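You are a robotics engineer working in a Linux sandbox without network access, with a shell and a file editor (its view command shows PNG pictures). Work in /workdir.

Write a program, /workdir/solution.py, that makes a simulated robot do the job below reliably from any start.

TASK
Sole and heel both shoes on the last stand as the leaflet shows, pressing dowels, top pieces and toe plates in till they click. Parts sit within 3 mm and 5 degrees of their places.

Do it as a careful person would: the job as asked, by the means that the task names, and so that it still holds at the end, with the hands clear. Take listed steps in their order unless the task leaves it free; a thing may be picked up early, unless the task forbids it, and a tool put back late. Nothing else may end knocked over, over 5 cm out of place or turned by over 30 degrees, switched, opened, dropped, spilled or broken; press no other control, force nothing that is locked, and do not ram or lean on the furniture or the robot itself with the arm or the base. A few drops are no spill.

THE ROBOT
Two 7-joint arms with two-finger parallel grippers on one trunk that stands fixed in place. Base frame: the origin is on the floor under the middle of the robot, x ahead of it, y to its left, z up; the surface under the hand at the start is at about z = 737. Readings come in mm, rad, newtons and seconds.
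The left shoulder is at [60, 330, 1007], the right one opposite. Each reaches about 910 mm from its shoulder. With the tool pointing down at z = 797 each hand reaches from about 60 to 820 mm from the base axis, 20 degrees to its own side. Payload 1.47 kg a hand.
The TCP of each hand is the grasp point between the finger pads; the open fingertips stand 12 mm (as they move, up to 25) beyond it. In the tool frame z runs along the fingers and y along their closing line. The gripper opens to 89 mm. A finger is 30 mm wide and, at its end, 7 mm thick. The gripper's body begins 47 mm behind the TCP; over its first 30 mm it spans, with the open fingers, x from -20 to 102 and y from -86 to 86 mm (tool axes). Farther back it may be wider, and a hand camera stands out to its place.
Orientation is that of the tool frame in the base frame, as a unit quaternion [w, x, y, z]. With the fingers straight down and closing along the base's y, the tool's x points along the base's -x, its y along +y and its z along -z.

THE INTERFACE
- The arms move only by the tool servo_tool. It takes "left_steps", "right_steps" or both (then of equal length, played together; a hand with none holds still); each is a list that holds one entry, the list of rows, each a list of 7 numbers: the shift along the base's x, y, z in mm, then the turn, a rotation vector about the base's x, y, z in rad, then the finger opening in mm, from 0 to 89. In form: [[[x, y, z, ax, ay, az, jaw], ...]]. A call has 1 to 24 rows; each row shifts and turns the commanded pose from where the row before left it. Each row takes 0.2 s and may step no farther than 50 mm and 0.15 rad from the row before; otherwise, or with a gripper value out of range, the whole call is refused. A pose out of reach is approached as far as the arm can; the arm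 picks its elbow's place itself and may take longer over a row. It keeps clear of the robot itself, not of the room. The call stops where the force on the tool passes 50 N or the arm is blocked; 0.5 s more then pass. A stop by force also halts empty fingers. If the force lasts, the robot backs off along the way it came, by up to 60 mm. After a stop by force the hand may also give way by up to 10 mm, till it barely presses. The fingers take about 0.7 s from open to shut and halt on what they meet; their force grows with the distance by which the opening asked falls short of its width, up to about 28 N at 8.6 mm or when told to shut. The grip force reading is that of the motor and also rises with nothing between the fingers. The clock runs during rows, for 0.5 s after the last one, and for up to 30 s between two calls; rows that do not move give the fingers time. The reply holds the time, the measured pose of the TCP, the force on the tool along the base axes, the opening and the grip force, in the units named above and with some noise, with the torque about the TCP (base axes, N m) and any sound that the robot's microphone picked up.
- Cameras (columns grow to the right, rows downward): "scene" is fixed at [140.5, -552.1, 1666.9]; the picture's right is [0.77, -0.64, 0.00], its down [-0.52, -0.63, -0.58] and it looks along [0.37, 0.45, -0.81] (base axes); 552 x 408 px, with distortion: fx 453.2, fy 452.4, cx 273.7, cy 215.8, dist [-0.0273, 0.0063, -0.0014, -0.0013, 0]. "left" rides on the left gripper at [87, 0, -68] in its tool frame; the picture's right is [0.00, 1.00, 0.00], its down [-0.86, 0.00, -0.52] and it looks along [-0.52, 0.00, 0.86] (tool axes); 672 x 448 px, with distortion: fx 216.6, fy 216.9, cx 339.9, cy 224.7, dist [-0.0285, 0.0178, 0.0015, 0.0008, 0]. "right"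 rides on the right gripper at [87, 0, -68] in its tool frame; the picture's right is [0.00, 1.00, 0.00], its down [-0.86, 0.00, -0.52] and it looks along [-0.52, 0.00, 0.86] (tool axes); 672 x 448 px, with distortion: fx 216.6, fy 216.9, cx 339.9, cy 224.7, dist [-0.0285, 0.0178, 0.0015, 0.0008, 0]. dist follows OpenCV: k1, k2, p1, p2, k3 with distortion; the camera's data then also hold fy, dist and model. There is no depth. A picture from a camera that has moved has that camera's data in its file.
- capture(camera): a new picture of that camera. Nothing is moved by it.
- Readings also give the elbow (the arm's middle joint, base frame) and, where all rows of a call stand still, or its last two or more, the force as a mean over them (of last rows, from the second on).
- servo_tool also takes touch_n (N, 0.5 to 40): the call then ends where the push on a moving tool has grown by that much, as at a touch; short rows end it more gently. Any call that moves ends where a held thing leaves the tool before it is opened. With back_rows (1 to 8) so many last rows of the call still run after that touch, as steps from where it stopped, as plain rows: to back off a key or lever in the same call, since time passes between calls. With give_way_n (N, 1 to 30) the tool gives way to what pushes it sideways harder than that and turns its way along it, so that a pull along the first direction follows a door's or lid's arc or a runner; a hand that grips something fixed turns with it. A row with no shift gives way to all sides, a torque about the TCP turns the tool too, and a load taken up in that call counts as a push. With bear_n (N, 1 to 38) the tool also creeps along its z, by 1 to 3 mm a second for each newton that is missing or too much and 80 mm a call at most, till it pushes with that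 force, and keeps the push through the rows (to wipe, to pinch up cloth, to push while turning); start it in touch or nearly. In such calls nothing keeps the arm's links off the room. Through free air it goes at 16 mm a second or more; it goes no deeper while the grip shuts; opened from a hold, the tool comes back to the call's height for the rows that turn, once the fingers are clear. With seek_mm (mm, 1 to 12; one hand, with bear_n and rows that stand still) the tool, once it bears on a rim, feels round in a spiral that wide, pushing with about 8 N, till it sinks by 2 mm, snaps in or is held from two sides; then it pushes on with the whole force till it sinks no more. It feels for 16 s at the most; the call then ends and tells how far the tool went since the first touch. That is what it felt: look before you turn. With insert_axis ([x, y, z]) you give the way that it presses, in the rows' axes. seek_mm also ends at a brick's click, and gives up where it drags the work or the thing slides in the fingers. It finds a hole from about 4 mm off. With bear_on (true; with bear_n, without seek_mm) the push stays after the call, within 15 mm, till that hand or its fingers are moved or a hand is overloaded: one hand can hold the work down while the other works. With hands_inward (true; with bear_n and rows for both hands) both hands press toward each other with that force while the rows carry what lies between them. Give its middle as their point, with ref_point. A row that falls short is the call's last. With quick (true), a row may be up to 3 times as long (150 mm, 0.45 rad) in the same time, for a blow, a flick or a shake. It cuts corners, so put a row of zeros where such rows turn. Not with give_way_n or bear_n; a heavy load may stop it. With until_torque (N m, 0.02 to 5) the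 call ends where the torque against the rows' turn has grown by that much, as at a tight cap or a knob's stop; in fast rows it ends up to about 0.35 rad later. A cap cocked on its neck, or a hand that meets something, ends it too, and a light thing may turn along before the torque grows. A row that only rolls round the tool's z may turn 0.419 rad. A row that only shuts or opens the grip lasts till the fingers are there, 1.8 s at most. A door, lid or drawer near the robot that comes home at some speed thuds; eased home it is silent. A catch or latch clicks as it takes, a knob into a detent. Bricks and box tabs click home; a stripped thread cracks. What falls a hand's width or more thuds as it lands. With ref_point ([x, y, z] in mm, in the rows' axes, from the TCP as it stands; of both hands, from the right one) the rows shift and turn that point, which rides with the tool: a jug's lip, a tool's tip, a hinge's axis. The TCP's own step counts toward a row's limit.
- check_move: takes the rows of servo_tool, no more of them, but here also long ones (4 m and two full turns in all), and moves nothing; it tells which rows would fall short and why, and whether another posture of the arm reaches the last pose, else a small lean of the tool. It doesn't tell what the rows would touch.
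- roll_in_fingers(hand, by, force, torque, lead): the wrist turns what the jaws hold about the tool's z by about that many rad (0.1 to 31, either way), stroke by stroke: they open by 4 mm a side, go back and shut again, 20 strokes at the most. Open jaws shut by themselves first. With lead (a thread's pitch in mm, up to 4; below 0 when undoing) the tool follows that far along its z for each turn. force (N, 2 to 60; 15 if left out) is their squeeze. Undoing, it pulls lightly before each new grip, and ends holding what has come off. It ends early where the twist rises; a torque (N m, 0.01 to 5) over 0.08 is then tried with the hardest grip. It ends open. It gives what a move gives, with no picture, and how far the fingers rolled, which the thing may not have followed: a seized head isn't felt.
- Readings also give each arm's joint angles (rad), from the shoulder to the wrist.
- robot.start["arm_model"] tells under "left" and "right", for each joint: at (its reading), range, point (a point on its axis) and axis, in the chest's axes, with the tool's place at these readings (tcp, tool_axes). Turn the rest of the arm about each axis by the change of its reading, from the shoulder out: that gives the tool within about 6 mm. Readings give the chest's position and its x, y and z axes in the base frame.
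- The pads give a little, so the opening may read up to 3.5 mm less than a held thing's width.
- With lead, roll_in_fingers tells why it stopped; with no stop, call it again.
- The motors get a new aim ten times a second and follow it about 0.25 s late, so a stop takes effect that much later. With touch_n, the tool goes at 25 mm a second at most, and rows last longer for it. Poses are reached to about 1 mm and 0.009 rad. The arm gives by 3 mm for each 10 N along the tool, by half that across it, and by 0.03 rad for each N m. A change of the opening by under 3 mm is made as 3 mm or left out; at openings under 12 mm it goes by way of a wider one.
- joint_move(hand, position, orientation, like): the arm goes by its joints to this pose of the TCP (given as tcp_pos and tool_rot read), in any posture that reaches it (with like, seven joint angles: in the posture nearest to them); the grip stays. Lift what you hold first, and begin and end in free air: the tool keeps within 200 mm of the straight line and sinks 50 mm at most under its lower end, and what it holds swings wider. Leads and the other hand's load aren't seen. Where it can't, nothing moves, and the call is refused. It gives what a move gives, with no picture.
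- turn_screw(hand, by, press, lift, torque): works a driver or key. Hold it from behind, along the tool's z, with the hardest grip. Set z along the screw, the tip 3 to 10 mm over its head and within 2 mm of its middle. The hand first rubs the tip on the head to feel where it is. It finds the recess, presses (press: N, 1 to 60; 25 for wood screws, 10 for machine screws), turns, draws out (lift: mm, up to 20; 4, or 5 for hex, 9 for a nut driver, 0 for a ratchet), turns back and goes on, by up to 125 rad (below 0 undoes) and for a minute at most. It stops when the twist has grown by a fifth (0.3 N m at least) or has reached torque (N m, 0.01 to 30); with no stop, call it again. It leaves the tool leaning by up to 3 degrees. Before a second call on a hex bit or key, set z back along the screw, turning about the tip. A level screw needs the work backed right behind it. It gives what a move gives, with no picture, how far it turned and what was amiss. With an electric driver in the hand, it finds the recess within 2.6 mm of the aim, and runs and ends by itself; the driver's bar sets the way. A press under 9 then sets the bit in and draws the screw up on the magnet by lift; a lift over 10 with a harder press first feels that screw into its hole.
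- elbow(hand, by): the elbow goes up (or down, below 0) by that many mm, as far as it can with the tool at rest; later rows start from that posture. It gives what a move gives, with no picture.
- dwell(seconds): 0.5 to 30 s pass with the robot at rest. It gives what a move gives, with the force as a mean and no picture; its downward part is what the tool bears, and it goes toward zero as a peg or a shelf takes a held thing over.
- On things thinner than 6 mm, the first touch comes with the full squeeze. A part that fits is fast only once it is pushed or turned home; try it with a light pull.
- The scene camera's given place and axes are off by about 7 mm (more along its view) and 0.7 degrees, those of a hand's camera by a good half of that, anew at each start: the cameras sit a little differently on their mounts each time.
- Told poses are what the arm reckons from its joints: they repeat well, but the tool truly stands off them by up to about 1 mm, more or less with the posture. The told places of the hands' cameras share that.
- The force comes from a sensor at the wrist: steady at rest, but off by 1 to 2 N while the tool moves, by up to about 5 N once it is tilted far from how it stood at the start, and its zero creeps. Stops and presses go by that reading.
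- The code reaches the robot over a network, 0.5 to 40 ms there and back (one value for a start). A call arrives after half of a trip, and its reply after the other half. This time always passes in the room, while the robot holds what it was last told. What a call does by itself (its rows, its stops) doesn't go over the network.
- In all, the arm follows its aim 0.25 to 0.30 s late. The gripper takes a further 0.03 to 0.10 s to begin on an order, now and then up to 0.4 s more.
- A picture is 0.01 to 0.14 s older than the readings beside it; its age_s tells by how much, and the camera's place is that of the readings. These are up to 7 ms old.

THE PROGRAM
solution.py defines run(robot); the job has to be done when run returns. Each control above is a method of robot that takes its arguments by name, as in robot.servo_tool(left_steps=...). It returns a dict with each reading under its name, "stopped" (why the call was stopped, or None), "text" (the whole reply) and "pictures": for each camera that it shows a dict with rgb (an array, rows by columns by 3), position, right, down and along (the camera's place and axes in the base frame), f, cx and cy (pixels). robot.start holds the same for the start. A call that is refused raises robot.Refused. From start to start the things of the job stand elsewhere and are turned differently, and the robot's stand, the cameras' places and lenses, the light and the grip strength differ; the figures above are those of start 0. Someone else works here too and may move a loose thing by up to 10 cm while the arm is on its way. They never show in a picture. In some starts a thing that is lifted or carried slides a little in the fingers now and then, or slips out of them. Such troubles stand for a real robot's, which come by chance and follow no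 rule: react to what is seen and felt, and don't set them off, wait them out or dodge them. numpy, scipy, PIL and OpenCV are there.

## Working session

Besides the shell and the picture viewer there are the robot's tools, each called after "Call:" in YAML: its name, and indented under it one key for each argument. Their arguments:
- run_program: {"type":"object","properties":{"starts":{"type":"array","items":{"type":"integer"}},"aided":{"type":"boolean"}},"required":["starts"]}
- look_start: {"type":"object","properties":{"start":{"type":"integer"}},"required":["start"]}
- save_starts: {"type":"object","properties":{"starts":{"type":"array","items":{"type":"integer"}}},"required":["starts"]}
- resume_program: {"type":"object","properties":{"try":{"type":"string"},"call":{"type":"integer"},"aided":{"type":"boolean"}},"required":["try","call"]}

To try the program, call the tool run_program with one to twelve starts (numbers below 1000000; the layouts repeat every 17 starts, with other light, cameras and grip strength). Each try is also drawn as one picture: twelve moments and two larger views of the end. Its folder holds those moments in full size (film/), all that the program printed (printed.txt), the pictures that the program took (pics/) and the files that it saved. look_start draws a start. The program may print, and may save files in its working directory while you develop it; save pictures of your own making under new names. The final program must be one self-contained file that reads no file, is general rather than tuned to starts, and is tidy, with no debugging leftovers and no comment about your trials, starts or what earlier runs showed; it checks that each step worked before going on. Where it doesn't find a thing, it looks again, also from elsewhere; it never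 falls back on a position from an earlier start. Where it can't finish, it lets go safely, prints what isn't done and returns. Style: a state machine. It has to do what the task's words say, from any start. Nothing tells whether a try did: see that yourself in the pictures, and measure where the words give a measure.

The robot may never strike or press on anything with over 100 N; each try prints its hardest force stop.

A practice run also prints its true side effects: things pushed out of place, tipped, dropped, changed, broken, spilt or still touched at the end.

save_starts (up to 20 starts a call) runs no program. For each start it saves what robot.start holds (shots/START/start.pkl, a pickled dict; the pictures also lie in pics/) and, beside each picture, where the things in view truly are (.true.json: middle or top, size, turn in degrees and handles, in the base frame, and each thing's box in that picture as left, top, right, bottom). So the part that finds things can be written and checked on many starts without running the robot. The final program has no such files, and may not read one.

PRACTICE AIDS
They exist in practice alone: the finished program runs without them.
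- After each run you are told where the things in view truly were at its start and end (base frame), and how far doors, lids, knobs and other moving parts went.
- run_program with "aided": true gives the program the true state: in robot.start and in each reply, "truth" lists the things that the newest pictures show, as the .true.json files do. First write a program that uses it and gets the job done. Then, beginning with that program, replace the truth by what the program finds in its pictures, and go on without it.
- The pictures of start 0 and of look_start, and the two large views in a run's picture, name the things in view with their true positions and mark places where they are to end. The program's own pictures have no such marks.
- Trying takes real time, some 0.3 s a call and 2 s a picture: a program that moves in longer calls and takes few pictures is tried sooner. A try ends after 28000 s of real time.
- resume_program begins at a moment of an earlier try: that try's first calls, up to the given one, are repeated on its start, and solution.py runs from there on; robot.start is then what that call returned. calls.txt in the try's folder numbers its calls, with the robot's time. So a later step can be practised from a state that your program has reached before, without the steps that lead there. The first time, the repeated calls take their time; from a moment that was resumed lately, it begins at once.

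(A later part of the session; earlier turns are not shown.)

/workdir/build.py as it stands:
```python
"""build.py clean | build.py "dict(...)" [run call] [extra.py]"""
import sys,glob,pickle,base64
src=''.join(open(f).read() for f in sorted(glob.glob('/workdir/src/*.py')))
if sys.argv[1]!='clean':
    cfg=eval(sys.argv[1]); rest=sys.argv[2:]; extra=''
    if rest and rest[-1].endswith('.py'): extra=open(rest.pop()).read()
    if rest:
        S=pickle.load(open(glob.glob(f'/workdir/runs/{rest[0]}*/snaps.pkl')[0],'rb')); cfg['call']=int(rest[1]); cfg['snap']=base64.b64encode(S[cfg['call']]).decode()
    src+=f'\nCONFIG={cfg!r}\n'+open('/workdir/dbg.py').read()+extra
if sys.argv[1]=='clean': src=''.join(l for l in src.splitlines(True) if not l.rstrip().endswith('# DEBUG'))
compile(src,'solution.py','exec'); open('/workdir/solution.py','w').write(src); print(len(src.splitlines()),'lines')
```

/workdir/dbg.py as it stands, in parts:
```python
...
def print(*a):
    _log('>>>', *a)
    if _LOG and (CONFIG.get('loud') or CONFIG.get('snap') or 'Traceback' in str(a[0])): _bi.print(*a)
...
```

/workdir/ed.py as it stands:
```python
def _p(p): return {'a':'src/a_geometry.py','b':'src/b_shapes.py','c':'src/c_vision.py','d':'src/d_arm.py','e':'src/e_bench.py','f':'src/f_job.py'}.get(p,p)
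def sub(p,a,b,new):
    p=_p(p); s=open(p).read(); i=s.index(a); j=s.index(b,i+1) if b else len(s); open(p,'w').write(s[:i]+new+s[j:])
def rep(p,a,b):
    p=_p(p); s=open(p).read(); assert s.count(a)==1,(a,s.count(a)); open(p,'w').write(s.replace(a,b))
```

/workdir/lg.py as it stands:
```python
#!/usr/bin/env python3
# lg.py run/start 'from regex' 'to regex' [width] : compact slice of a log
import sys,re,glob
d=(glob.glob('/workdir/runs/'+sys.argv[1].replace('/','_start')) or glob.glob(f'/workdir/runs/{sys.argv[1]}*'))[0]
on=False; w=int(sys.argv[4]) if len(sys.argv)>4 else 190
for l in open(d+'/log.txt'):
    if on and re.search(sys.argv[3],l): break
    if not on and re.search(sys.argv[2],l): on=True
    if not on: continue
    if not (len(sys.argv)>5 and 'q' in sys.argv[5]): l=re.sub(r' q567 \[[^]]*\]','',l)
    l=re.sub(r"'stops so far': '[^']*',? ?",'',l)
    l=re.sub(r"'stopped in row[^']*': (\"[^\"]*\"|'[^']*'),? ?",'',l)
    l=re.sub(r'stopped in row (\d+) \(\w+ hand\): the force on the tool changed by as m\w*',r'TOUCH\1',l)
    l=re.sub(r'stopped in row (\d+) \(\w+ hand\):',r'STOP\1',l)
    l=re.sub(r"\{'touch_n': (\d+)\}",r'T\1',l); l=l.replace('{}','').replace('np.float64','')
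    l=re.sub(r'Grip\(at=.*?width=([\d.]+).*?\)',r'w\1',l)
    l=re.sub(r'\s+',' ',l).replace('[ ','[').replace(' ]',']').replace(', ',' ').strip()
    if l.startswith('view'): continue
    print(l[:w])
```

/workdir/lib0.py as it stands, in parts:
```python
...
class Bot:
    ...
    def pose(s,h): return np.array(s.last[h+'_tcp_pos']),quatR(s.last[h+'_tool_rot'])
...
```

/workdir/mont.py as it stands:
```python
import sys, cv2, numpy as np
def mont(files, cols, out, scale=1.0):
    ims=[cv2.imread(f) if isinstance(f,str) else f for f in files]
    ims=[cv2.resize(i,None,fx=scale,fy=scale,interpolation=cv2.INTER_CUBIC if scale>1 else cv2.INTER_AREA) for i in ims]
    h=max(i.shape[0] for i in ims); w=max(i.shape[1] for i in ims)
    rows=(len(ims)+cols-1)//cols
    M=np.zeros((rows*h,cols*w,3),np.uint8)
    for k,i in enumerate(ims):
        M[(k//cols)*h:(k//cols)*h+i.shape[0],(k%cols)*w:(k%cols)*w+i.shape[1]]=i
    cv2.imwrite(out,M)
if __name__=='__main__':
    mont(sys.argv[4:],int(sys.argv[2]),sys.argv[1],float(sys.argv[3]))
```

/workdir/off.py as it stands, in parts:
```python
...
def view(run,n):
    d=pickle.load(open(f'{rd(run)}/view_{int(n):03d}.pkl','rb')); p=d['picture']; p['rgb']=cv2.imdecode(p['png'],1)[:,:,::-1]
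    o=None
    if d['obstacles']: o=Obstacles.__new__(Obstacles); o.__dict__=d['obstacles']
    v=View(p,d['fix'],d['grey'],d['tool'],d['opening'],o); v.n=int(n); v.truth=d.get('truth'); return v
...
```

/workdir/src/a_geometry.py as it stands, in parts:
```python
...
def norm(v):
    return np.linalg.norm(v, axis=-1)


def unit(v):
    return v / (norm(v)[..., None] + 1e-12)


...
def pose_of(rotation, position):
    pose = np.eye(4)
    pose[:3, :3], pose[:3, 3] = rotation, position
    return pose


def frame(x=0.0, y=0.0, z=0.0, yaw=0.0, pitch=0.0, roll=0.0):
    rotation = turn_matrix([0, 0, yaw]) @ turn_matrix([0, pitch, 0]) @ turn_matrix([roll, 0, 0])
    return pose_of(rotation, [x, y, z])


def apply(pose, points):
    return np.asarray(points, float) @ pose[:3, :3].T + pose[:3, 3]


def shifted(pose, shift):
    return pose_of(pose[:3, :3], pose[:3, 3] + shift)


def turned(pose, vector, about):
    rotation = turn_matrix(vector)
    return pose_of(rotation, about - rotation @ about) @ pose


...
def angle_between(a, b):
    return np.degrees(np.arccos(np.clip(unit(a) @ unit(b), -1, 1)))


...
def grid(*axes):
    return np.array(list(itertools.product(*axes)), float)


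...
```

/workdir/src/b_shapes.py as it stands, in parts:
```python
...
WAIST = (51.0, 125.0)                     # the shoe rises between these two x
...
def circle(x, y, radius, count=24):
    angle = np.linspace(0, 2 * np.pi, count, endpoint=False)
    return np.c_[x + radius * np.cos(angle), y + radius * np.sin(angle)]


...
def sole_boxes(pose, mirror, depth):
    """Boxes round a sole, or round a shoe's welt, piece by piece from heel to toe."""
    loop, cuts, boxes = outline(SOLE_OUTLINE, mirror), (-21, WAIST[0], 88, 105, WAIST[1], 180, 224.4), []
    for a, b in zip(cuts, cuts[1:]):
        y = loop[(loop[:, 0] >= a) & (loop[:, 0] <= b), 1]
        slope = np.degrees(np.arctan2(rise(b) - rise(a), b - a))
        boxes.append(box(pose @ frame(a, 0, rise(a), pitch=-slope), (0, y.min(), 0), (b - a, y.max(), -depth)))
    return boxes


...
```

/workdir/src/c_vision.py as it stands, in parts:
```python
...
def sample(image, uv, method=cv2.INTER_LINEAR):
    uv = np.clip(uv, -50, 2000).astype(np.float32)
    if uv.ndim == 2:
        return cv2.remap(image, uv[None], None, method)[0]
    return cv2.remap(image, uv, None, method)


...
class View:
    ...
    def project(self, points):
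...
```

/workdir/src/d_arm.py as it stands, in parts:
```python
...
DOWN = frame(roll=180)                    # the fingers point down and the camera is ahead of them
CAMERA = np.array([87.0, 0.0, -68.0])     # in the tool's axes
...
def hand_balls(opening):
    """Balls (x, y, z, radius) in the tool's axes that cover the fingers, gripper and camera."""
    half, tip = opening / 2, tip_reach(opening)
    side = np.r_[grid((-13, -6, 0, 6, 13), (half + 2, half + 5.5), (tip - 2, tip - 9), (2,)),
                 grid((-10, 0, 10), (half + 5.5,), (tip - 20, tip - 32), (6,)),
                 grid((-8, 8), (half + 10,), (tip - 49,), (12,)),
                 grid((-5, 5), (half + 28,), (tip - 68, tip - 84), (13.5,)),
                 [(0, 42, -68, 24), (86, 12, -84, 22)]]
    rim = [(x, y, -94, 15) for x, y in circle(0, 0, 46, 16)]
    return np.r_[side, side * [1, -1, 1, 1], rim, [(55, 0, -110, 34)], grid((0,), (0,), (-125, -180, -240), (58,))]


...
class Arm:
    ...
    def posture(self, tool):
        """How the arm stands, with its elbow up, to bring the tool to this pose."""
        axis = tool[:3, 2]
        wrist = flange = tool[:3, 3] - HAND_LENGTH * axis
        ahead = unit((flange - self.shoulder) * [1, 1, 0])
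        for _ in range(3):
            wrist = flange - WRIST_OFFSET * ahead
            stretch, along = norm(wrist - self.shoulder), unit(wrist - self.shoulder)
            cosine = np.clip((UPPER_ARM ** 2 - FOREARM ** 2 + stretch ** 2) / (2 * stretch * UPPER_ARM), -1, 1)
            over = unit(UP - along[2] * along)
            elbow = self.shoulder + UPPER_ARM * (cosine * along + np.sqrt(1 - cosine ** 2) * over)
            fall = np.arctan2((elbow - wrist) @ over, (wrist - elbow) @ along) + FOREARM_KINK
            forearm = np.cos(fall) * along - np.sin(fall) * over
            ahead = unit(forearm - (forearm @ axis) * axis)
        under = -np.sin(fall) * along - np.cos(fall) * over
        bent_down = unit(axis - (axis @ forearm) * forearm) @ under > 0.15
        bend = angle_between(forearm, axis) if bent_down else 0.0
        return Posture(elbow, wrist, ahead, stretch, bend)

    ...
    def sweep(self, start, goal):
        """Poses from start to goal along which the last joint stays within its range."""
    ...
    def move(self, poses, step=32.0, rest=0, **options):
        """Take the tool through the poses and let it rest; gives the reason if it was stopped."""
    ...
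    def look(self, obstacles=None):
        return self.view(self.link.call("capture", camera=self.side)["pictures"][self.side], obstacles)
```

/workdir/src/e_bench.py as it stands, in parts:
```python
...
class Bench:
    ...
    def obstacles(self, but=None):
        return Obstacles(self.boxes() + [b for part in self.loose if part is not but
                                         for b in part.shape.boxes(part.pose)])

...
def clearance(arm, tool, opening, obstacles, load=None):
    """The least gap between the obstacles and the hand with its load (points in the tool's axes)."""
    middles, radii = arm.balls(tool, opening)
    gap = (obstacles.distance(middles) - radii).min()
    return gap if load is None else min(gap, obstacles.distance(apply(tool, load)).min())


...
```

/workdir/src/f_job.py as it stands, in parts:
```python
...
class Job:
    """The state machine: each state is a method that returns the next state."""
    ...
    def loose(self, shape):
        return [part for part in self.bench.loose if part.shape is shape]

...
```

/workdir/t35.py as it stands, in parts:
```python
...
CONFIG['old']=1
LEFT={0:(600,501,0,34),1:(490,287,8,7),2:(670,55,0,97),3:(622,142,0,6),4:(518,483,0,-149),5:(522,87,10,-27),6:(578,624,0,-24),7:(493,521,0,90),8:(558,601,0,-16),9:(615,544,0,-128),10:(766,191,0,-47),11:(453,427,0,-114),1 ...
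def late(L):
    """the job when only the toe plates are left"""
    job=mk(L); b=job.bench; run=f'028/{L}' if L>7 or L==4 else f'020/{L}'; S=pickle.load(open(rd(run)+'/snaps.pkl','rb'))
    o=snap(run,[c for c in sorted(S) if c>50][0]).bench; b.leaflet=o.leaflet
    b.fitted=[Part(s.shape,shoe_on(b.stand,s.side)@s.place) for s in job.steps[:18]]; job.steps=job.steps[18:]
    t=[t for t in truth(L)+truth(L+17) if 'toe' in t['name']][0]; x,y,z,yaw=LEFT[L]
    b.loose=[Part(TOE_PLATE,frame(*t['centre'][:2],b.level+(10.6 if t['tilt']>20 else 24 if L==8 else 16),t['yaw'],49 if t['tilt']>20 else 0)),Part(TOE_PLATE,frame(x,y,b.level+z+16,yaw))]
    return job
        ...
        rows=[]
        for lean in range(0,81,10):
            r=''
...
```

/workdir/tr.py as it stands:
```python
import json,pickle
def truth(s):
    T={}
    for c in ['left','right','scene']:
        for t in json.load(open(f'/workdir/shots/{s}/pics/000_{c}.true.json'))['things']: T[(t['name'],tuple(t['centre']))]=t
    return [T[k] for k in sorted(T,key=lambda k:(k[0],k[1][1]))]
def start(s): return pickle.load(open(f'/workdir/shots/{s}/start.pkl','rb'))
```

```bash
cd /workdir && cat > t36.py <<'EOF'
from off import *
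T=[np.array(eval(l)) for l in open('runs/029_start10/printed.txt') if l.startswith('[[')]
ims=[]
for n,(tool,jaw) in enumerate(zip(T,(0,0,34,53)),1):
    if n==3: continue
    v=view('029',n); s=2.0
    z,x=np.mgrid[340:-40:-1/s,125:-125:-1/s]
    im=sample(v.rgb,v.project(np.dstack([x,0*x,z])+tool[:3,3]),cv2.INTER_CUBIC)[:,:,::-1].clip(0,255).astype(np.uint8).copy()
    m=np.zeros(im.shape[:2],np.uint8); e=v.pose[:3,3]
    for b in hand_balls(jaw):
        p=apply(tool,b[:3]); k=(tool[1,3]-e[1])/(p[1]-e[1]); q=e+k*(p-e)-tool[:3,3]
        cv2.circle(m,(int((125-q[0])*s),int((340-q[2])*s)),int(b[3]*k*s),255,-1)
    cv2.drawContours(im,cv2.findContours(m,cv2.RETR_LIST,cv2.CHAIN_APPROX_NONE)[0],-1,(0,255,0),1)
    im[::40,::40]=(0,0,255); im[1::40,::40]=(0,0,255)
    ims.append(im)
mont(ims,3,'v/a.png')
EOF
python3 t36.py
```

```text
(no output)
```

View /workdir/v/a.png

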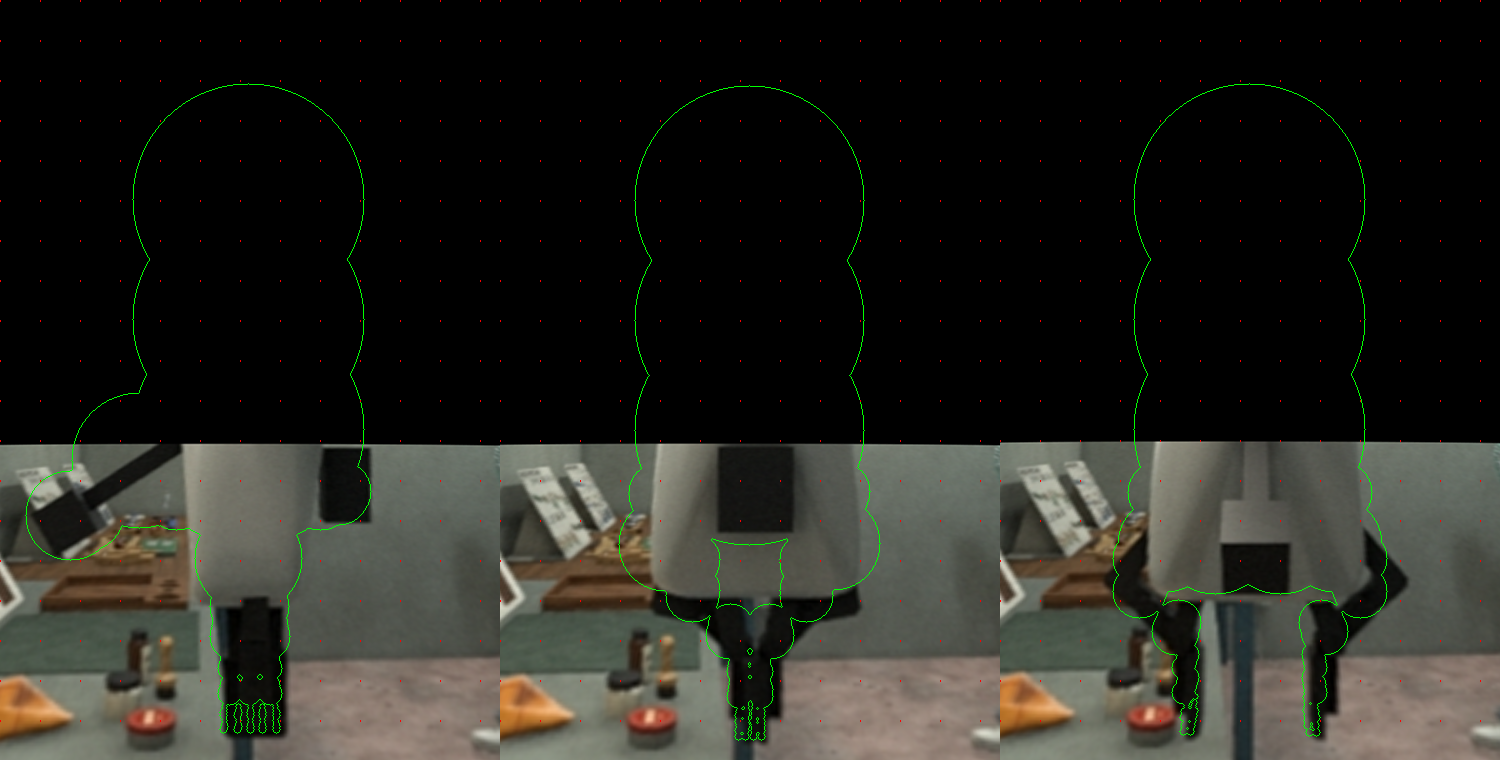

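```bash
cd /workdir && cat > x7.py <<'EOF'
def _run(robot):
    job=Job(robot); l,r=job.arms['left'],job.arms['right']
    g=frame(380,-110,830)@DOWN
    eye=np.array([380,190,1050.]); 
    t=frame(yaw=-90,pitch=-105)@DOWN; t=shifted(t,eye-apply(t,CAMERA)+[0,40,0])
    l.move(l.sweep(l.tool,frame(400,330,1050)@DOWN)); l.move(l.sweep(l.tool,t),rest=2)
    for yaw,jaw in ((0,0),(90,0),(45,34),(-90,53)):
        r.jaw=jaw; r.move(r.sweep(r.tool,g@frame(yaw=yaw)),rest=4); l.look(); print(r.tool.round(4).tolist())
EOF
python3 build.py "dict(loud=1)" x7.py
```

```text
1858 lines
```

Call:
resume_program:
  try: "029_start10"
  call: 0

```text
refused: call: 1 to 13 in that try
```

```bash
cd /workdir && sed -i "s/029/030/g; s/n==3/n==4/" t36.py && python3 t36.py
```

```text
Traceback (most recent call last):
  File "/workdir/t36.py", line 2, in <module>
    T=[np.array(eval(l)) for l in open('runs/030_start10/printed.txt') if l.startswith('[[')]
                                  ~~~~^^^^^^^^^^^^^^^^^^^^^^^^^^^^^^^^
FileNotFoundError: [Errno 2] No such file or directory: 'runs/030_start10/printed.txt'
```

View /workdir/v/a.png

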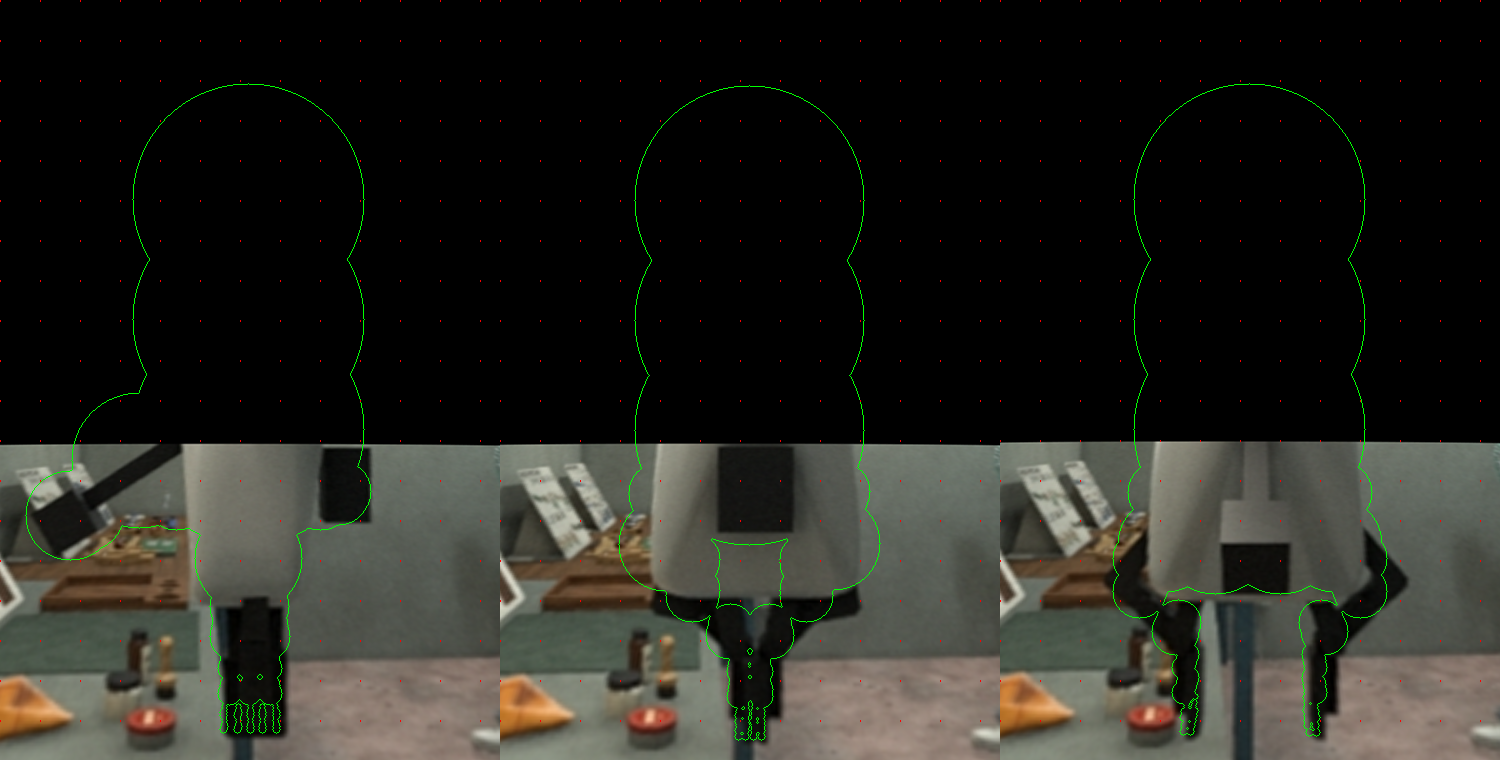

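Call:
resume_program:
  try: "029_start10"
  call: 1

```text
start 10: the program ran to its end; ended at 5 s after 0 calls; force stops 0; side effects: none; picture: runs/030_start10/film.png
truly, at the start (base frame, mm): steel shank middle [585.0, -346.0, 768.0], turned 6.0 degrees; cork filler middle [646.0, -276.0, 768.0], turned 6.0 degrees; leather sole middle [625.0, -90.0, 776.0], turned 6.0 degrees; dark heel lift middle [534.0, -200.0, 769.0], turned 6.0 degrees; pale heel lift middle [733.0, -180.0, 769.0], turned 6.0 degrees; dark heel lift middle [634.0, -190.0, 769.0], turned 6.0 degrees; steel shank middle [531.0, 525.0, 768.0], turned 14.0 degrees; cork filler middle [612.0, 480.0, 768.0], turned 14.0 degrees; leather sole middle [656.0, 298.0, 776.0], turned 14.0 degrees; dark heel lift middle [533.0, 371.0, 769.0], turned 14.0 degrees; pale heel lift middle [727.0, 420.0, 769.0], turned 14.0 degrees; dark heel lift middle [630.0, 395.0, 769.0], turned 14.0 degrees; heel dowel middle [677.0, -335.0, 777.0], turned 6.0 degrees; heel dowel middle [722.0, -330.0, 777.0], turned 6.0 degrees; rubber top piece middle [543.0, -288.0, 771.0], turned 6.0 degrees; toe plate middle [633.0, -398.0, 756.0], turned -17.0 degrees
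truly, at the end (base frame, mm): steel shank middle [585.0, -346.0, 768.0], turned 6.0 degrees; cork filler middle [646.0, -276.0, 768.0], turned 6.0 degrees; leather sole middle [625.0, -90.0, 776.0], turned 6.0 degrees; dark heel lift middle [534.0, -200.0, 769.0], turned 6.0 degrees; pale heel lift middle [733.0, -180.0, 769.0], turned 6.0 degrees; dark heel lift middle [634.0, -190.0, 769.0], turned 6.0 degrees; steel shank middle [531.0, 525.0, 768.0], turned 14.0 degrees; cork filler middle [612.0, 480.0, 768.0], turned 14.0 degrees; leather sole middle [656.0, 298.0, 776.0], turned 14.0 degrees; dark heel lift middle [533.0, 371.0, 769.0], turned 14.0 degrees; pale heel lift middle [727.0, 420.0, 769.0], turned 14.0 degrees; dark heel lift middle [630.0, 395.0, 769.0], turned 14.0 degrees; heel dowel middle [677.0, -335.0, 777.0], turned 6.0 degrees; heel dowel middle [722.0, -330.0, 777.0], turned 6.0 degrees; rubber top piece middle [543.0, -288.0, 771.0], turned 6.0 degrees; toe plate middle [633.0, -398.0, 756.0], turned -17.0 degrees
Traceback (most recent call last):
  File "solution.py", line 1845, in run
    else: _run(robot)
          ~~~~^^^^^^^
  File "solution.py", line 1852, in _run
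    job=Job(robot); l,r=job.arms['left'],job.arms['right']
  File "solution.py", line 1233, in __init__
    self.arms = {side: Arm(self.link, side) for side in ("left", "right")}
                       ~~~^^^^^^^^^^^^^^^^^
  File "solution.py", line 763, in __init__
    self.grey = bench_tone(start["pictures"][side]["rgb"])
                           ~~~~~~~~~~~~~~~~~^^^^^^
KeyError: 'left'

calls 0 pics 0 real 2
```

```bash
cd /workdir && ls runs | tail -1 && sed -i "s/s=2.0/s=1.6/; s/::40/::32/g" t36.py && python3 t36.py
```

```text
030_start10Traceback (most recent call last):
  File "/workdir/t36.py", line 16, in <module>
    mont(ims,3,'v/a.png')
    ~~~~^^^^^^^^^^^^^^^^^
  File "/workdir/mont.py", line 5, in mont
    h=max(i.shape[0] for i in ims); w=max(i.shape[1] for i in ims)
ValueError: max() iterable argument is empty
```

Call:
run_program:
  starts: [10]
  aided: true

```text
start 10: the program ran to its end; ended at 33 s after 12 calls; force stops 0; side effects: none; picture: runs/031_start10/film.png
truly, at the start (base frame, mm): steel shank middle [585.0, -346.0, 768.0], turned 6.0 degrees; cork filler middle [646.0, -276.0, 768.0], turned 6.0 degrees; leather sole middle [625.0, -90.0, 776.0], turned 6.0 degrees; dark heel lift middle [534.0, -200.0, 769.0], turned 6.0 degrees; pale heel lift middle [733.0, -180.0, 769.0], turned 6.0 degrees; dark heel lift middle [634.0, -190.0, 769.0], turned 6.0 degrees; steel shank middle [531.0, 525.0, 768.0], turned 14.0 degrees; cork filler middle [612.0, 480.0, 768.0], turned 14.0 degrees; leather sole middle [656.0, 298.0, 776.0], turned 14.0 degrees; dark heel lift middle [533.0, 371.0, 769.0], turned 14.0 degrees; pale heel lift middle [727.0, 420.0, 769.0], turned 14.0 degrees; dark heel lift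 middle [630.0, 395.0, 769.0], turned 14.0 degrees; heel dowel middle [677.0, -335.0, 777.0], turned 6.0 degrees; heel dowel middle [722.0, -330.0, 777.0], turned 6.0 degrees; rubber top piece middle [543.0, -288.0, 771.0], turned 6.0 degrees; toe plate middle [633.0, -398.0, 756.0], turned -17.0 degrees
truly, at the end (base frame, mm): steel shank middle [585.0, -346.0, 768.0], turned 6.0 degrees; cork filler middle [646.0, -276.0, 768.0], turned 6.0 degrees; leather sole middle [625.0, -90.0, 776.0], turned 6.0 degrees; dark heel lift middle [534.0, -200.0, 769.0], turned 6.0 degrees; pale heel lift middle [733.0, -180.0, 769.0], turned 6.0 degrees; dark heel lift middle [634.0, -190.0, 769.0], turned 6.0 degrees; steel shank middle [531.0, 525.0, 768.0], turned 14.0 degrees; cork filler middle [612.0, 480.0, 768.0], turned 14.0 degrees; leather sole middle [656.0, 298.0, 776.0], turned 14.0 degrees; dark heel lift middle [533.0, 371.0, 769.0], turned 14.0 degrees; pale heel lift middle [727.0, 420.0, 769.0], turned 14.0 degrees; dark heel lift middle [630.0, 395.0, 769.0], turned 14.0 degrees; heel dowel middle [677.0, -335.0, 777.0], turned 6.0 degrees; heel dowel middle [722.0, -330.0, 777.0], turned 6.0 degrees; rubber top piece middle [543.0, -288.0, 771.0], turned 6.0 degrees; toe plate middle [633.0, -398.0, 756.0], turned -17.0 degrees
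[[1.0, 0.002, -0.006, 380.8], [0.002, -1.0, -0.002, -109.9], [-0.006, 0.002, -1.0, 829.5], [0.0, 0.0, 0.0, 1.0]]
[[-0.0028, -1.0, -0.0014, 380.4], [-1.0, 0.0028, 0.0014, -108.9], [-0.0014, 0.0014, -1.0, 829.5], [0.0, 0.0, 0.0, 1.0]]
[[0.7049, -0.7093, -0.0026, 380.4], [-0.7093, -0.7049, -0.0011, -108.7], [-0.0011, 0.0026, -1.0, 829.4], [0.0, 0.0, 0.0, 1.0]]
[[0.0, 1.0, 0.0014, 380.4], [1.0, 0.0, -0.0014, -109.1], [-0.0014, 0.0014, -1.0, 829.0], [0.0, 0.0, 0.0, 1.0]]
calls 12 pics 4 real 18
```

```bash
cd /workdir && sed -i "s/030/031/g" t36.py && python3 t36.py
```

```text
(no output)
```

View /workdir/v/a.png

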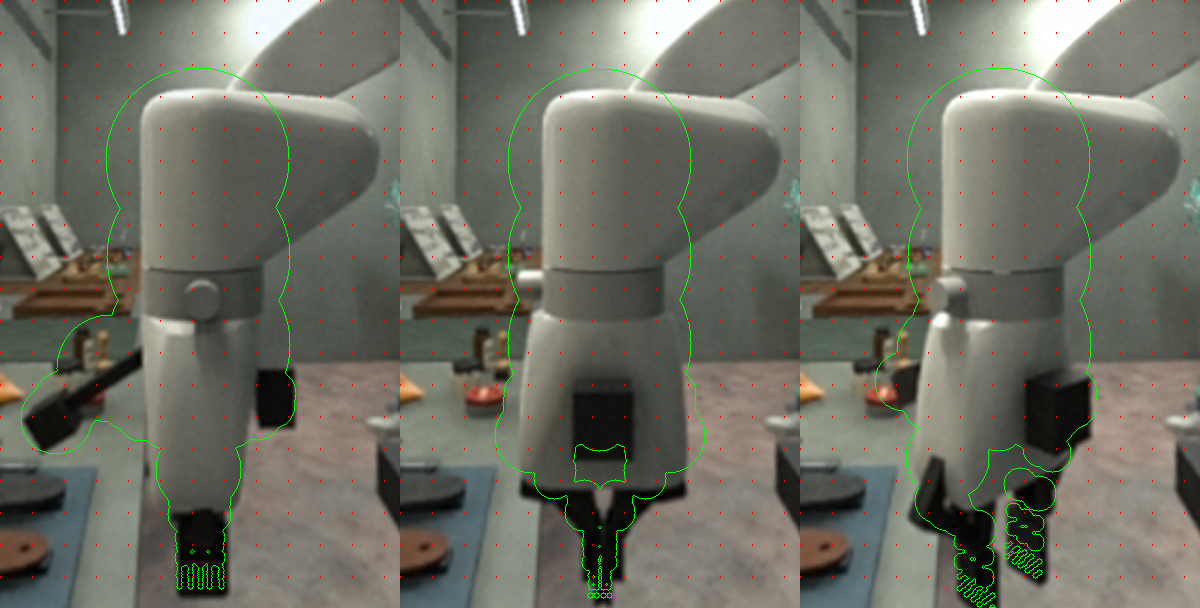

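```bash
cd /workdir && cat > e1.py <<'EOF'
from ed import *
rep('d','''                 grid((-5, 5), (half + 28,), (tip - 68, tip - 84), (13.5,)),
                 [(0, 42, -68, 24), (86, 12, -84, 22)]]
    rim = [(x, y, -94, 15) for x, y in circle(0, 0, 46, 16)]
    return np.r_[side, side * [1, -1, 1, 1], rim, [(55, 0, -110, 34)], grid((0,), (0,), (-125, -180, -240), (58,))]
''','''                 grid((-5, 5), (half + 18, half + 34), (tip - 68,), (13,)),
                 grid((-17, 17), (12, 38), (-54,), (12,)),
                 [(0, 24, -72, 30), (0, 16, -98, 33), (0, 10, -125, 36), (0, 42, -160, 13),
                  (86, 8, -84, 22), (-43, 6, -92, 19), (-43, 6, -108, 19)]]
    middle = np.r_[[(55, 0, -108, 15)], grid((0,), (0,), np.arange(-250, -149, 25), (40,))]
    return np.r_[side, side * [1, -1, 1, 1], middle]
''')
rep('b','''(-21, WAIST[0], 88, 105, WAIST[1], 180, 224.4), []''','''(-21, WAIST[0], 88, 105, WAIST[1], 180, 198, 212, 224.4), []''')
EOF
python3 e1.py; sed -i 's/16:(690,330,0,20)/16:(710,314,0,-173)/; s/12:(506,400/12:(509,393/' t35.py; python3 t35.py; python3 t36.py
```

```text
>>> 10 left yaw -47 (az -100..100)
>>> 
 20 . . A . . . . . . . . . . . . . . . . . .
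 30 . A A A . . . . . . . . . . . . . . . . .
>>> 14 left yaw 130 (az -100..100)
>>> 
 10 . . . . . . . o o . . . . . . . . . . . .
 20 . . . A o . . . . . . . . . . . . . . . .
 30 . . A A . . . . . . . . . . . . . . . . .
 40 . . A A A . . . . . . . . . . . . . . . .
```

View /workdir/v/a.png

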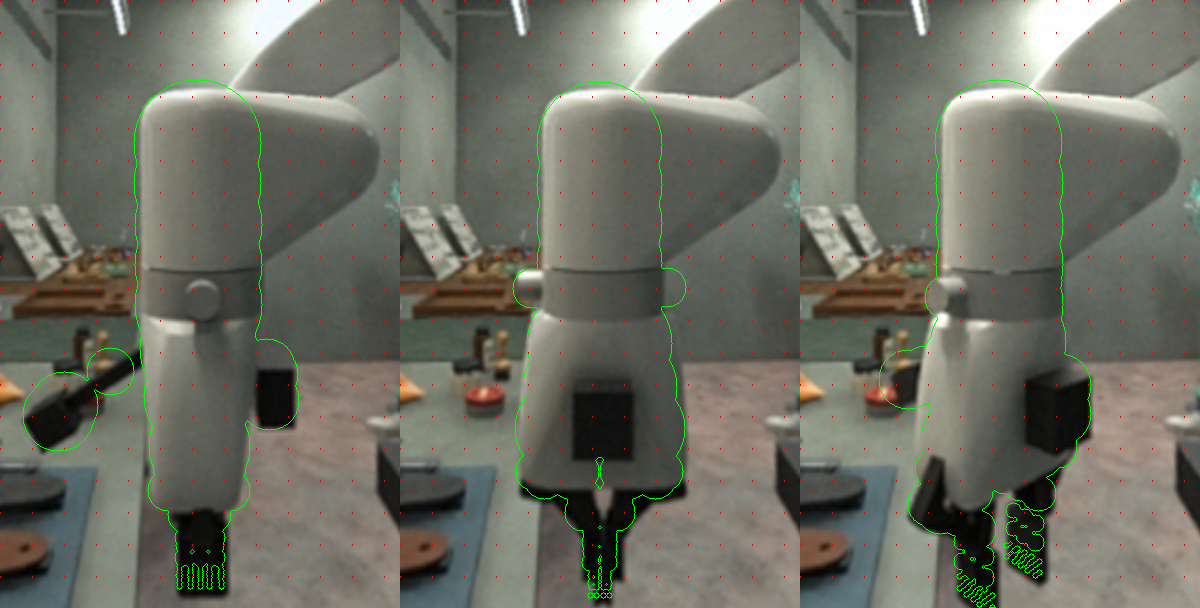

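```bash
cd /workdir && cat > e1.py <<'EOF'
from ed import *
rep('d','''                 grid((-5, 5), (half + 18, half + 34), (tip - 68,), (13,)),
''','''                 grid((-5, 5), (half + 18, half + 38), (tip - 68,), (13,)),
                 grid((-5, 5), (half + 27,), (tip - 85,), (13,)),
''')
rep('d','''        bent_down = unit(axis - (axis @ forearm) * forearm) @ under > 0.15
        bend = angle_between(forearm, axis) if bent_down else 0.0
''','''        downward = unit(axis - (axis @ forearm) * forearm) @ under
        bend = angle_between(forearm, axis) * np.interp(downward, (-0.8, 0.4), (0, 1))
''')
EOF
python3 e1.py; sed -i 's/range(0,81,10)/range(0,81,8)/' t35.py;  python3 t35.py; python3 -c "
from tr import *
import numpy as np
print(np.degrees(start(0)['arm_model']['left']['range']).round())"
```

```text
>>> 10 left yaw -47 (az -100..100)
>>> 
 24 . A A . . . . . . . . . . . . . . . . . .
 32 . A A A A . . . . . . . . . . . . . . . .
 48 . A A A . . . . . . . . . . . . . . . . .
>>> 14 left yaw 130 (az -100..100)
>>> 
 16 . . . . A . . . . . . . . . . . . . . . .
 24 . . A A . . . . . . . . . . . . . . . . .
 32 . . A A . . . . . . . . . . . . . . . . .
 40 . . A A A . . . . . . . . . . . . . . . .
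 48 . . A A A . . . . . . . . . . . . . . . .
[[-175.  175.]
 [-116.  118.]
 [-175.  175.]
 [  -3.  181.]
 [-175.  175.]
 [ -95.  178.]
 [-175.  175.]]
```

```bash
cd /workdir && cat > t37.py <<'EOF'
from t35 import *
job=late(6); p=job.bench.loose[0]; ob=job.bench.obstacles(p); print(p.centre, job.bench.level, job.bench.stand[:3,3])
for arm in job.arms.values():
  R=[]
  for lean in range(8,81,2):
    for az in range(-100,101,4):
        tool=frame(*p.centre,az,-lean)@DOWN@frame(z=-19); P=arm.posture(tool)
        if P.stretch<660:
            c,tw=max((clearance(arm,tool@frame(yaw=tw),34,ob),tw) for tw in range(0,360,15))
            R.append((min(c,645-P.stretch),lean,az,tw,c,P.stretch,P.bend))
  R=np.array(sorted(R)[::-1]); print(arm.side); seen=[]
  for r in R:
      if all(abs(r[1]-s[1])>9 or abs(r[2]-s[2])>20 for s in seen) and len(seen)<6: seen.append(r); print(r.round())
EOF
python3 t37.py
```

```text
>>> [818.16 101.04 752.  ] 738.0 [545.19 106.39 862.5 ]
>>> left
>>> [  1.  20. -48. 210.   1. 644.  52.]
>>> [ -1.  64. -76.   0.  -1. 644.  58.]
>>> [ -6.  16. -24.  60.  -6. 647.  55.]
>>> [ -7.  30. -72.  90.  -7. 652.  63.]
>>> [ -8.  54. -76. 270.  -8. 643.  60.]
>>> [ -9.  40. -76. 315.  -9. 649.  63.]
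>>> right
>>> [ -6.  64.  60.  15.  -6. 645.  21.]
>>> [-13.  54.  64.   0. -10. 658.  37.]
>>> [-13.  74.  60.  30. -13. 644.  15.]
>>> [-20.  76.  36.  30. -20. 641.   0.]
>>> [-23.  44.  56. 300. -23. 659.  35.]
>>> [-25.  62.  36. 315. -25. 633.   0.]
```

```bash
cd /workdir && cat > t38.py <<'EOF'
from t35 import *
job=late(6); arm=job.arms['left']; m=start(6)['arm_model']['left']
from scipy.optimize import minimize
P,A,q0=map(np.array,(m['point'],m['axis'],m['at']))
T0=pose_of(np.array(m['tool_axes']).T,m['tcp'])
def fk(q):
    T=np.eye(4); pts=[]
    for p,a,d in zip(P,A,q-q0):
        pts.append(apply(T,p)); T=T@turned(np.eye(4),np.degrees(d)*a,p)
    return T@T0,pts
for q4 in (120,130,135,140,145,150,155,157,160):
    q=q0.copy(); q[3]=np.radians(q4); T,pts=fk(q); print(q4,norm(pts[5]-pts[1]).round(1))
for p,yaw,l in (((785.5,251.5,807.7),71.8,11.3),((761.8,285.7,809),58.4,5.9)):
    print(arm.posture(frame(*p,yaw,-l)@DOWN).stretch, arm.posture(frame(*p,yaw,l)@DOWN).stretch)
for n in (6,12): v=view('025',n); print(arm.posture(pose_of(v.tool[:3,:3],[(785.5,251.5,807.7),(761.8,285.7,809)][n==12])).stretch)
EOF
python3 t38.py
```

```text
>>> 120 431.4
>>> 130 387.9
>>> 135 365.1
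>>> 140 341.7
>>> 145 317.6
>>> 150 293.0
>>> 155 267.9
>>> 157 257.8
>>> 160 242.5
>>> 646.8076012481733 667.327995064038
>>> 617.5767973312654 641.8583503254629
>>> 646.7677028932611
>>> 649.1581984247363
```

```bash
cd /workdir && ./lg.py 028/8 '== grasp \[16\]' '== insert \[17' 175 | grep -v '^== ' | grep 'STOP\|TOUCH\|locate\|plan\|fit top\|Setback\| 5 \[0. 0. 0.\]' | cut -c1-150; for a in '9 9' '13 8'; do set -- $a; echo; ./lg.py 028/$1 "== approach \[$2\]" '== carry' 175 | grep -v '^== ' | grep 'STOP\|T5\|locate\|plan\|q0.[6-9]\|Setback\| 5 \[0. 0. 0.\]' | cut -c1-150; done
```

```text
#427 t803 r 5 [0. 0. 0.] j52 -> [530.0 -322.7 780.5] F [0.3 -0.2 0.5] o 61.6 g 24.6
#429 t806 r 24 [-12.44 358.03 119.7] j52 -> [529.4 -299.6 930.4] F [0.4 0.1 0.2] o 52.0 g 0.1 STOP7 the held thing left the tool; the comma {'heard': 
>>> Setback: STOP7 the held thing left the tool; the commanded pose is now the measured one
plan left cost 99 w53.5 (False 0 8) pick [476.23 423.29 783.02] yaw 15.4 tilt 172.0 put [536.56 131.42 917.33] yaw 5.4 tilt 172.0
fit top piece v[85] q0.02 s1.00 [440.96 414.35 764.89] yaw 14.9 tilt 0.0 d [-0.39 0.54 0.09] [0. 0.01 -0.57]
>>> Setback: the top piece is not where it was
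plan left cost 102 w53.5 (False 0 8) pick [457.21 437.16 782.45] yaw 13.3 tilt 172.0 put [536.28 131.61 916.95] yaw 5.3 tilt 172.0
fit top piece v[86] q0.07 s1.00 [425.83 431.98 763.8] yaw 11.9 tilt 0.1 d [3.87 2.79 -0.42] [0.03 -0.04 -1.38]
>>> Setback: the top piece is not where it was
locate top piece v[87 88] 0.6s [401.02 448.04 765.35] yaw 10.0 tilt 0.0
locate top piece v[89 90] 0.5s [401.46 447.87 764.34] yaw 9.8 tilt 0.0
locate top piece v[91 92] 0.6s [547.09 -172.12 759.71] yaw -111.7 tilt 9.2
plan left cost 66 w64.0 (False 0 0) pick [415.25 450.94 779.23] yaw -79.7 tilt 180.0 put [514.51 129.33 913.36] yaw -84.6 tilt 180.0
fit top piece v[93] q0.93 s1.00 [400.88 448.01 765.35] yaw 9.9 tilt 0.3 d [-0.57 -0.54 0.36] [-0.22 -0.11 -0.39]
fit top piece v[93 94] q0.88 s1.00 [400.7 448.25 765.76] yaw 9.8 tilt 0.3 d [-0.16 0.22 0.45] [0.05 -0.14 -0.09]
fit top piece v[93 94] q0.88 s1.00 [400.76 448.18 765.82] yaw 9.9 tilt 0.0 d [0.04 -0.03 0.01] [-0.02 -0.02 0.09]
#458 t860 l 5 [0. 0. 0.] j52 -> [414.7 450.6 780.4] F [0.7 -0.5 1.3] o 61.6 g 24.6
fit top piece v[95] q0.88 s0.68 [500.94 128.93 916.21] yaw 5.3 tilt 0.1 d [-0.02 0.14 0.11] [-0.01 0.01 0.12]
fit top piece v[95] q0.90 s0.69 [500.84 129.51 915.78] yaw 5.1 tilt 0.2 d [-0.12 0.68 -0.31] [-0.01 -0.04 -0.08]
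fit top piece v[96] q0.93 s1.00 [499.75 128.39 894.75] yaw 5.2 tilt 0.1 d [-0.68 0.06 -0.32] [0.02 -0.03 -0.15]
#471 t884 l 10 [-0.13 0.15 -19.47] j0 T4 -> [514.5 129.5 919.9] F [0.1 -0.6 0.5] o 0.0 g 21.9 TOUCH9
plan right cost 69 w64.0 (False 180 8) pick [540.09 -183.13 776.61] yaw -21.7 tilt 175.9 put [525.38 9.93 914.87] yaw 95.3 tilt 172.0
fit top piece v[97] q0.85 s1.00 [547.04 -172.28 759.8] yaw -111.5 tilt 9.1 d [-0.02 -0.17 0.08] [0.06 0.02 0.14]
fit top piece v[97 98] q0.89 s1.00 [547.01 -172.44 759.86] yaw -111.8 tilt 9.2 d [-0.08 -0.14 0.08] [-0.07 0. -0.25]
fit top piece v[97 98] q0.75 s1.00 [548.39 -174.34 759.71] yaw -112.9 tilt 0.1 d [0.63 -1.29 -1.21] [-0.03 -0.05 -1.46]
#479 t899 r 5 [0. 0. 0.] j52 -> [542.0 -179.5 782.2] F [0.7 3.8 7.5] o 53.2 g 2.7
>>> Setback: the grip has missed
locate top piece v[99 100] 0.6s [548.29 -168.01 756.33] yaw -108.8 tilt 0.0
plan right cost 110 w53.5 (False 0 8) pick [536.65 -202.24 774.54] yaw -108.8 tilt 172.0 put [547.9 11.96 917.33] yaw 5.4 tilt 172.0
fit top piece v[101] q0.93 s1.00 [549. -167.55 756.] yaw -108.5 tilt 0.6 d [0.78 0.49 -0.47] [0.58 -0.04 0.25]
fit top piece v[101 102] q0.93 s1.00 [548.1 -168.07 757.24] yaw -108.9 tilt 0.2 d [-1.01 -0.52 1.36] [-0.42 0.23 -0.37]
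fit top piece v[101 102] q0.93 s1.00 [548.07 -168.09 757.24] yaw -109.0 tilt 0.0 d [-0.03 -0.02 0.01] [0.01 0. -0.07]
#496 t927 r 5 [0. 0. 0.] j42 -> [543.6 -205.5 782.6] F [6.9 -6.7 17.2] o 43.6 g 5.8
>>> Setback: the grip has missed
locate top piece v[103 104] 1.0s [551.49 -167.12 756.] yaw -98.3 tilt 0.0
plan right cost 113 w53.5 (False 180 0) pick [546.29 -202.74 772.33] yaw 81.7 tilt 180.0 put [547.75 11.95 915.46] yaw -174.6 tilt 180.0
fit top piece v[105] q0.90 s1.00 [551.19 -166.76 756.77] yaw -98.4 tilt 0.3 d [-0.32 0.38 0.7] [0.31 0.04 -0.07]
fit top piece v[105 106] q0.90 s1.00 [551.36 -166.79 757.31] yaw -98.1 tilt 0.3 d [0.24 -0.08 0.69] [-0.63 -0.04 0.29]
fit top piece v[105 106] q0.90 s1.00 [551.38 -166.79 757.52] yaw -98.1 tilt 0.0 d [0.01 0.02 0.13] [-0.02 0. -0.05]
#514 t962 r 5 [0. 0. 0.] j42 -> [546.4 -202.6 773.9] F [-0.1 -0.2 0.1] o 52.0 g 26.2
fit top piece v[107] q0.56 s0.68 [512.12 8.74 916.35] yaw 5.2 tilt 0.3 d [0.02 -0.01 -0.02] [0. -0.01 -0.05]
fit top piece v[107] q0.57 s0.68 [512.5 8.77 915.71] yaw 5.1 tilt 1.8 d [0.54 0.01 -0.24] [0.11 -1.72 -0.13]

plan right cost 83 w54.5 (False 0 8) pick [515.43 -114.38 787.67] yaw -6.9 tilt 176.5 put [534.17 -10.34 899.18] yaw -4.4 tilt 176.5
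fit sole v[47] q0.95 s0.61 [451.11 -109.5 764.91] yaw -6.8 tilt 0.6 d [0.05 0.06 -1.51] [-0.55 0.22 0.12]
fit sole v[47 48] q0.97 s0.69 [451. -109.51 765.21] yaw -7.0 tilt 1.0 d [-0.15 -0.29 0.54] [-0.42 -0.08 -0.18]
fit sole v[47 48] q0.95 s0.69 [451.01 -109.69 765.31] yaw -6.9 tilt 0.1 d [0.02 -0.16 0.07] [-0.08 0.06 0.06]
#256 t505 r 6 [0.91 0.33 -19.38] j62 T5 -> [514.5 -114.4 802.8] F [-1.7 -0.9 1.2] o 61.9 g 0.2 TOUCH3
#257 t507 r 5 [0. 0. 0.] j42 -> [514.6 -114.9 802.5] F [-0.2 0.6 -0.3] o 42.2 g 0.0
>>> Setback: the grip has missed
locate sole v[49 50] 0.9s [451.71 -109.78 765.77] yaw -6.9 tilt 0.0
plan right cost 94 w53.0 (False 0 0) pick [487.57 -113.11 782.58] yaw -6.9 tilt 180.0 put [504.78 -10.27 894.08] yaw -4.5 tilt 180.0
fit sole v[51] q0.96 s0.55 [450.89 -109.42 764.88] yaw -6.9 tilt 0.3 d [-0.8 0.4 -1.07] [-0.23 0.13 0.01]
fit sole v[51 52] q0.97 s0.60 [450.98 -109.8 765.45] yaw -7.0 tilt 0.5 d [0.07 -0.49 0.65] [-0.31 -0. -0.07]
fit sole v[51 52] q0.97 s0.60 [450.95 -109.89 765.48] yaw -6.9 tilt 0.1 d [-0.03 -0.08 0.02] [-0.06 0.08 0.03]
#268 t527 r 6 [-0.05 -0.44 -18.9] j61 T5 -> [487.0 -113.2 782.6] F [-0.3 0.3 -0.4] o 60.9 g 0.0
#269 t528 r 5 [0. 0. 0.] j41 -> [487.0 -113.2 782.6] F [-0.1 0.4 -0.4] o 53.0 g 27.6

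plan left cost 76 w54.5 (False 0 8) pick [498.2 177.92 792.56] yaw -1.1 tilt 176.5 put [495.86 74.75 904.09] yaw 0.5 tilt 176.5
fit sole v[43] q0.95 s0.59 [433.34 181.48 770.21] yaw -1.4 tilt 0.6 d [-0.45 -0.95 -1.18] [0.48 0.21 -0.27]
fit sole v[43 44] q0.98 s0.67 [433.32 181.72 770.4] yaw -1.2 tilt 1.0 d [-0.03 0.6 0.61] [0.41 -0.24 0.22]
fit sole v[43 44] q0.96 s0.67 [433.37 181.87 770.52] yaw -1.2 tilt 0.1 d [0.05 0.14 0.08] [0.08 -0.02 -0.04]
#225 t442 l 6 [1.07 -0.61 -19.15] j62 T5 -> [496.8 178.5 810.8] F [-3.4 4.7 2.5] o 62.1 g 0.0 TOUCH2
#226 t444 l 5 [0. 0. 0.] j42 -> [497.6 177.0 810.5] F [0.0 0.1 -0.1] o 42.9 g 0.2
>>> Setback: the grip has missed
locate sole v[45 46] 0.7s [433.45 181.75 770.78] yaw -1.1 tilt 0.0
plan left cost 83 w53.0 (False 0 0) pick [469.41 180.04 787.62] yaw -1.1 tilt 180.0 put [467.37 76.2 899.37] yaw 0.5 tilt 180.0
fit sole v[47] q0.95 s0.54 [433.34 181.4 769.89] yaw -1.3 tilt 0.2 d [-0.1 -0.66 -1.16] [0.17 0.14 -0.17]
fit sole v[47 48] q0.97 s0.59 [433.24 181.77 770.43] yaw -1.2 tilt 0.4 d [-0.11 0.52 0.74] [0.3 -0.12 0.1]
fit sole v[47 48] q0.97 s0.59 [433.23 181.84 770.46] yaw -1.2 tilt 0.1 d [-0.01 0.06 0.02] [0.05 0.02 -0.02]
#237 t462 l 6 [-0.07 0.5 -19.06] j61 T5 -> [469.1 180.2 787.4] F [-0.1 0.1 0.8] o 60.8 g 0.2
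#238 t464 l 5 [0. 0. 0.] j41 -> [469.1 180.2 787.5] F [0.0 0.0 0.7] o 52.8 g 27.6
```

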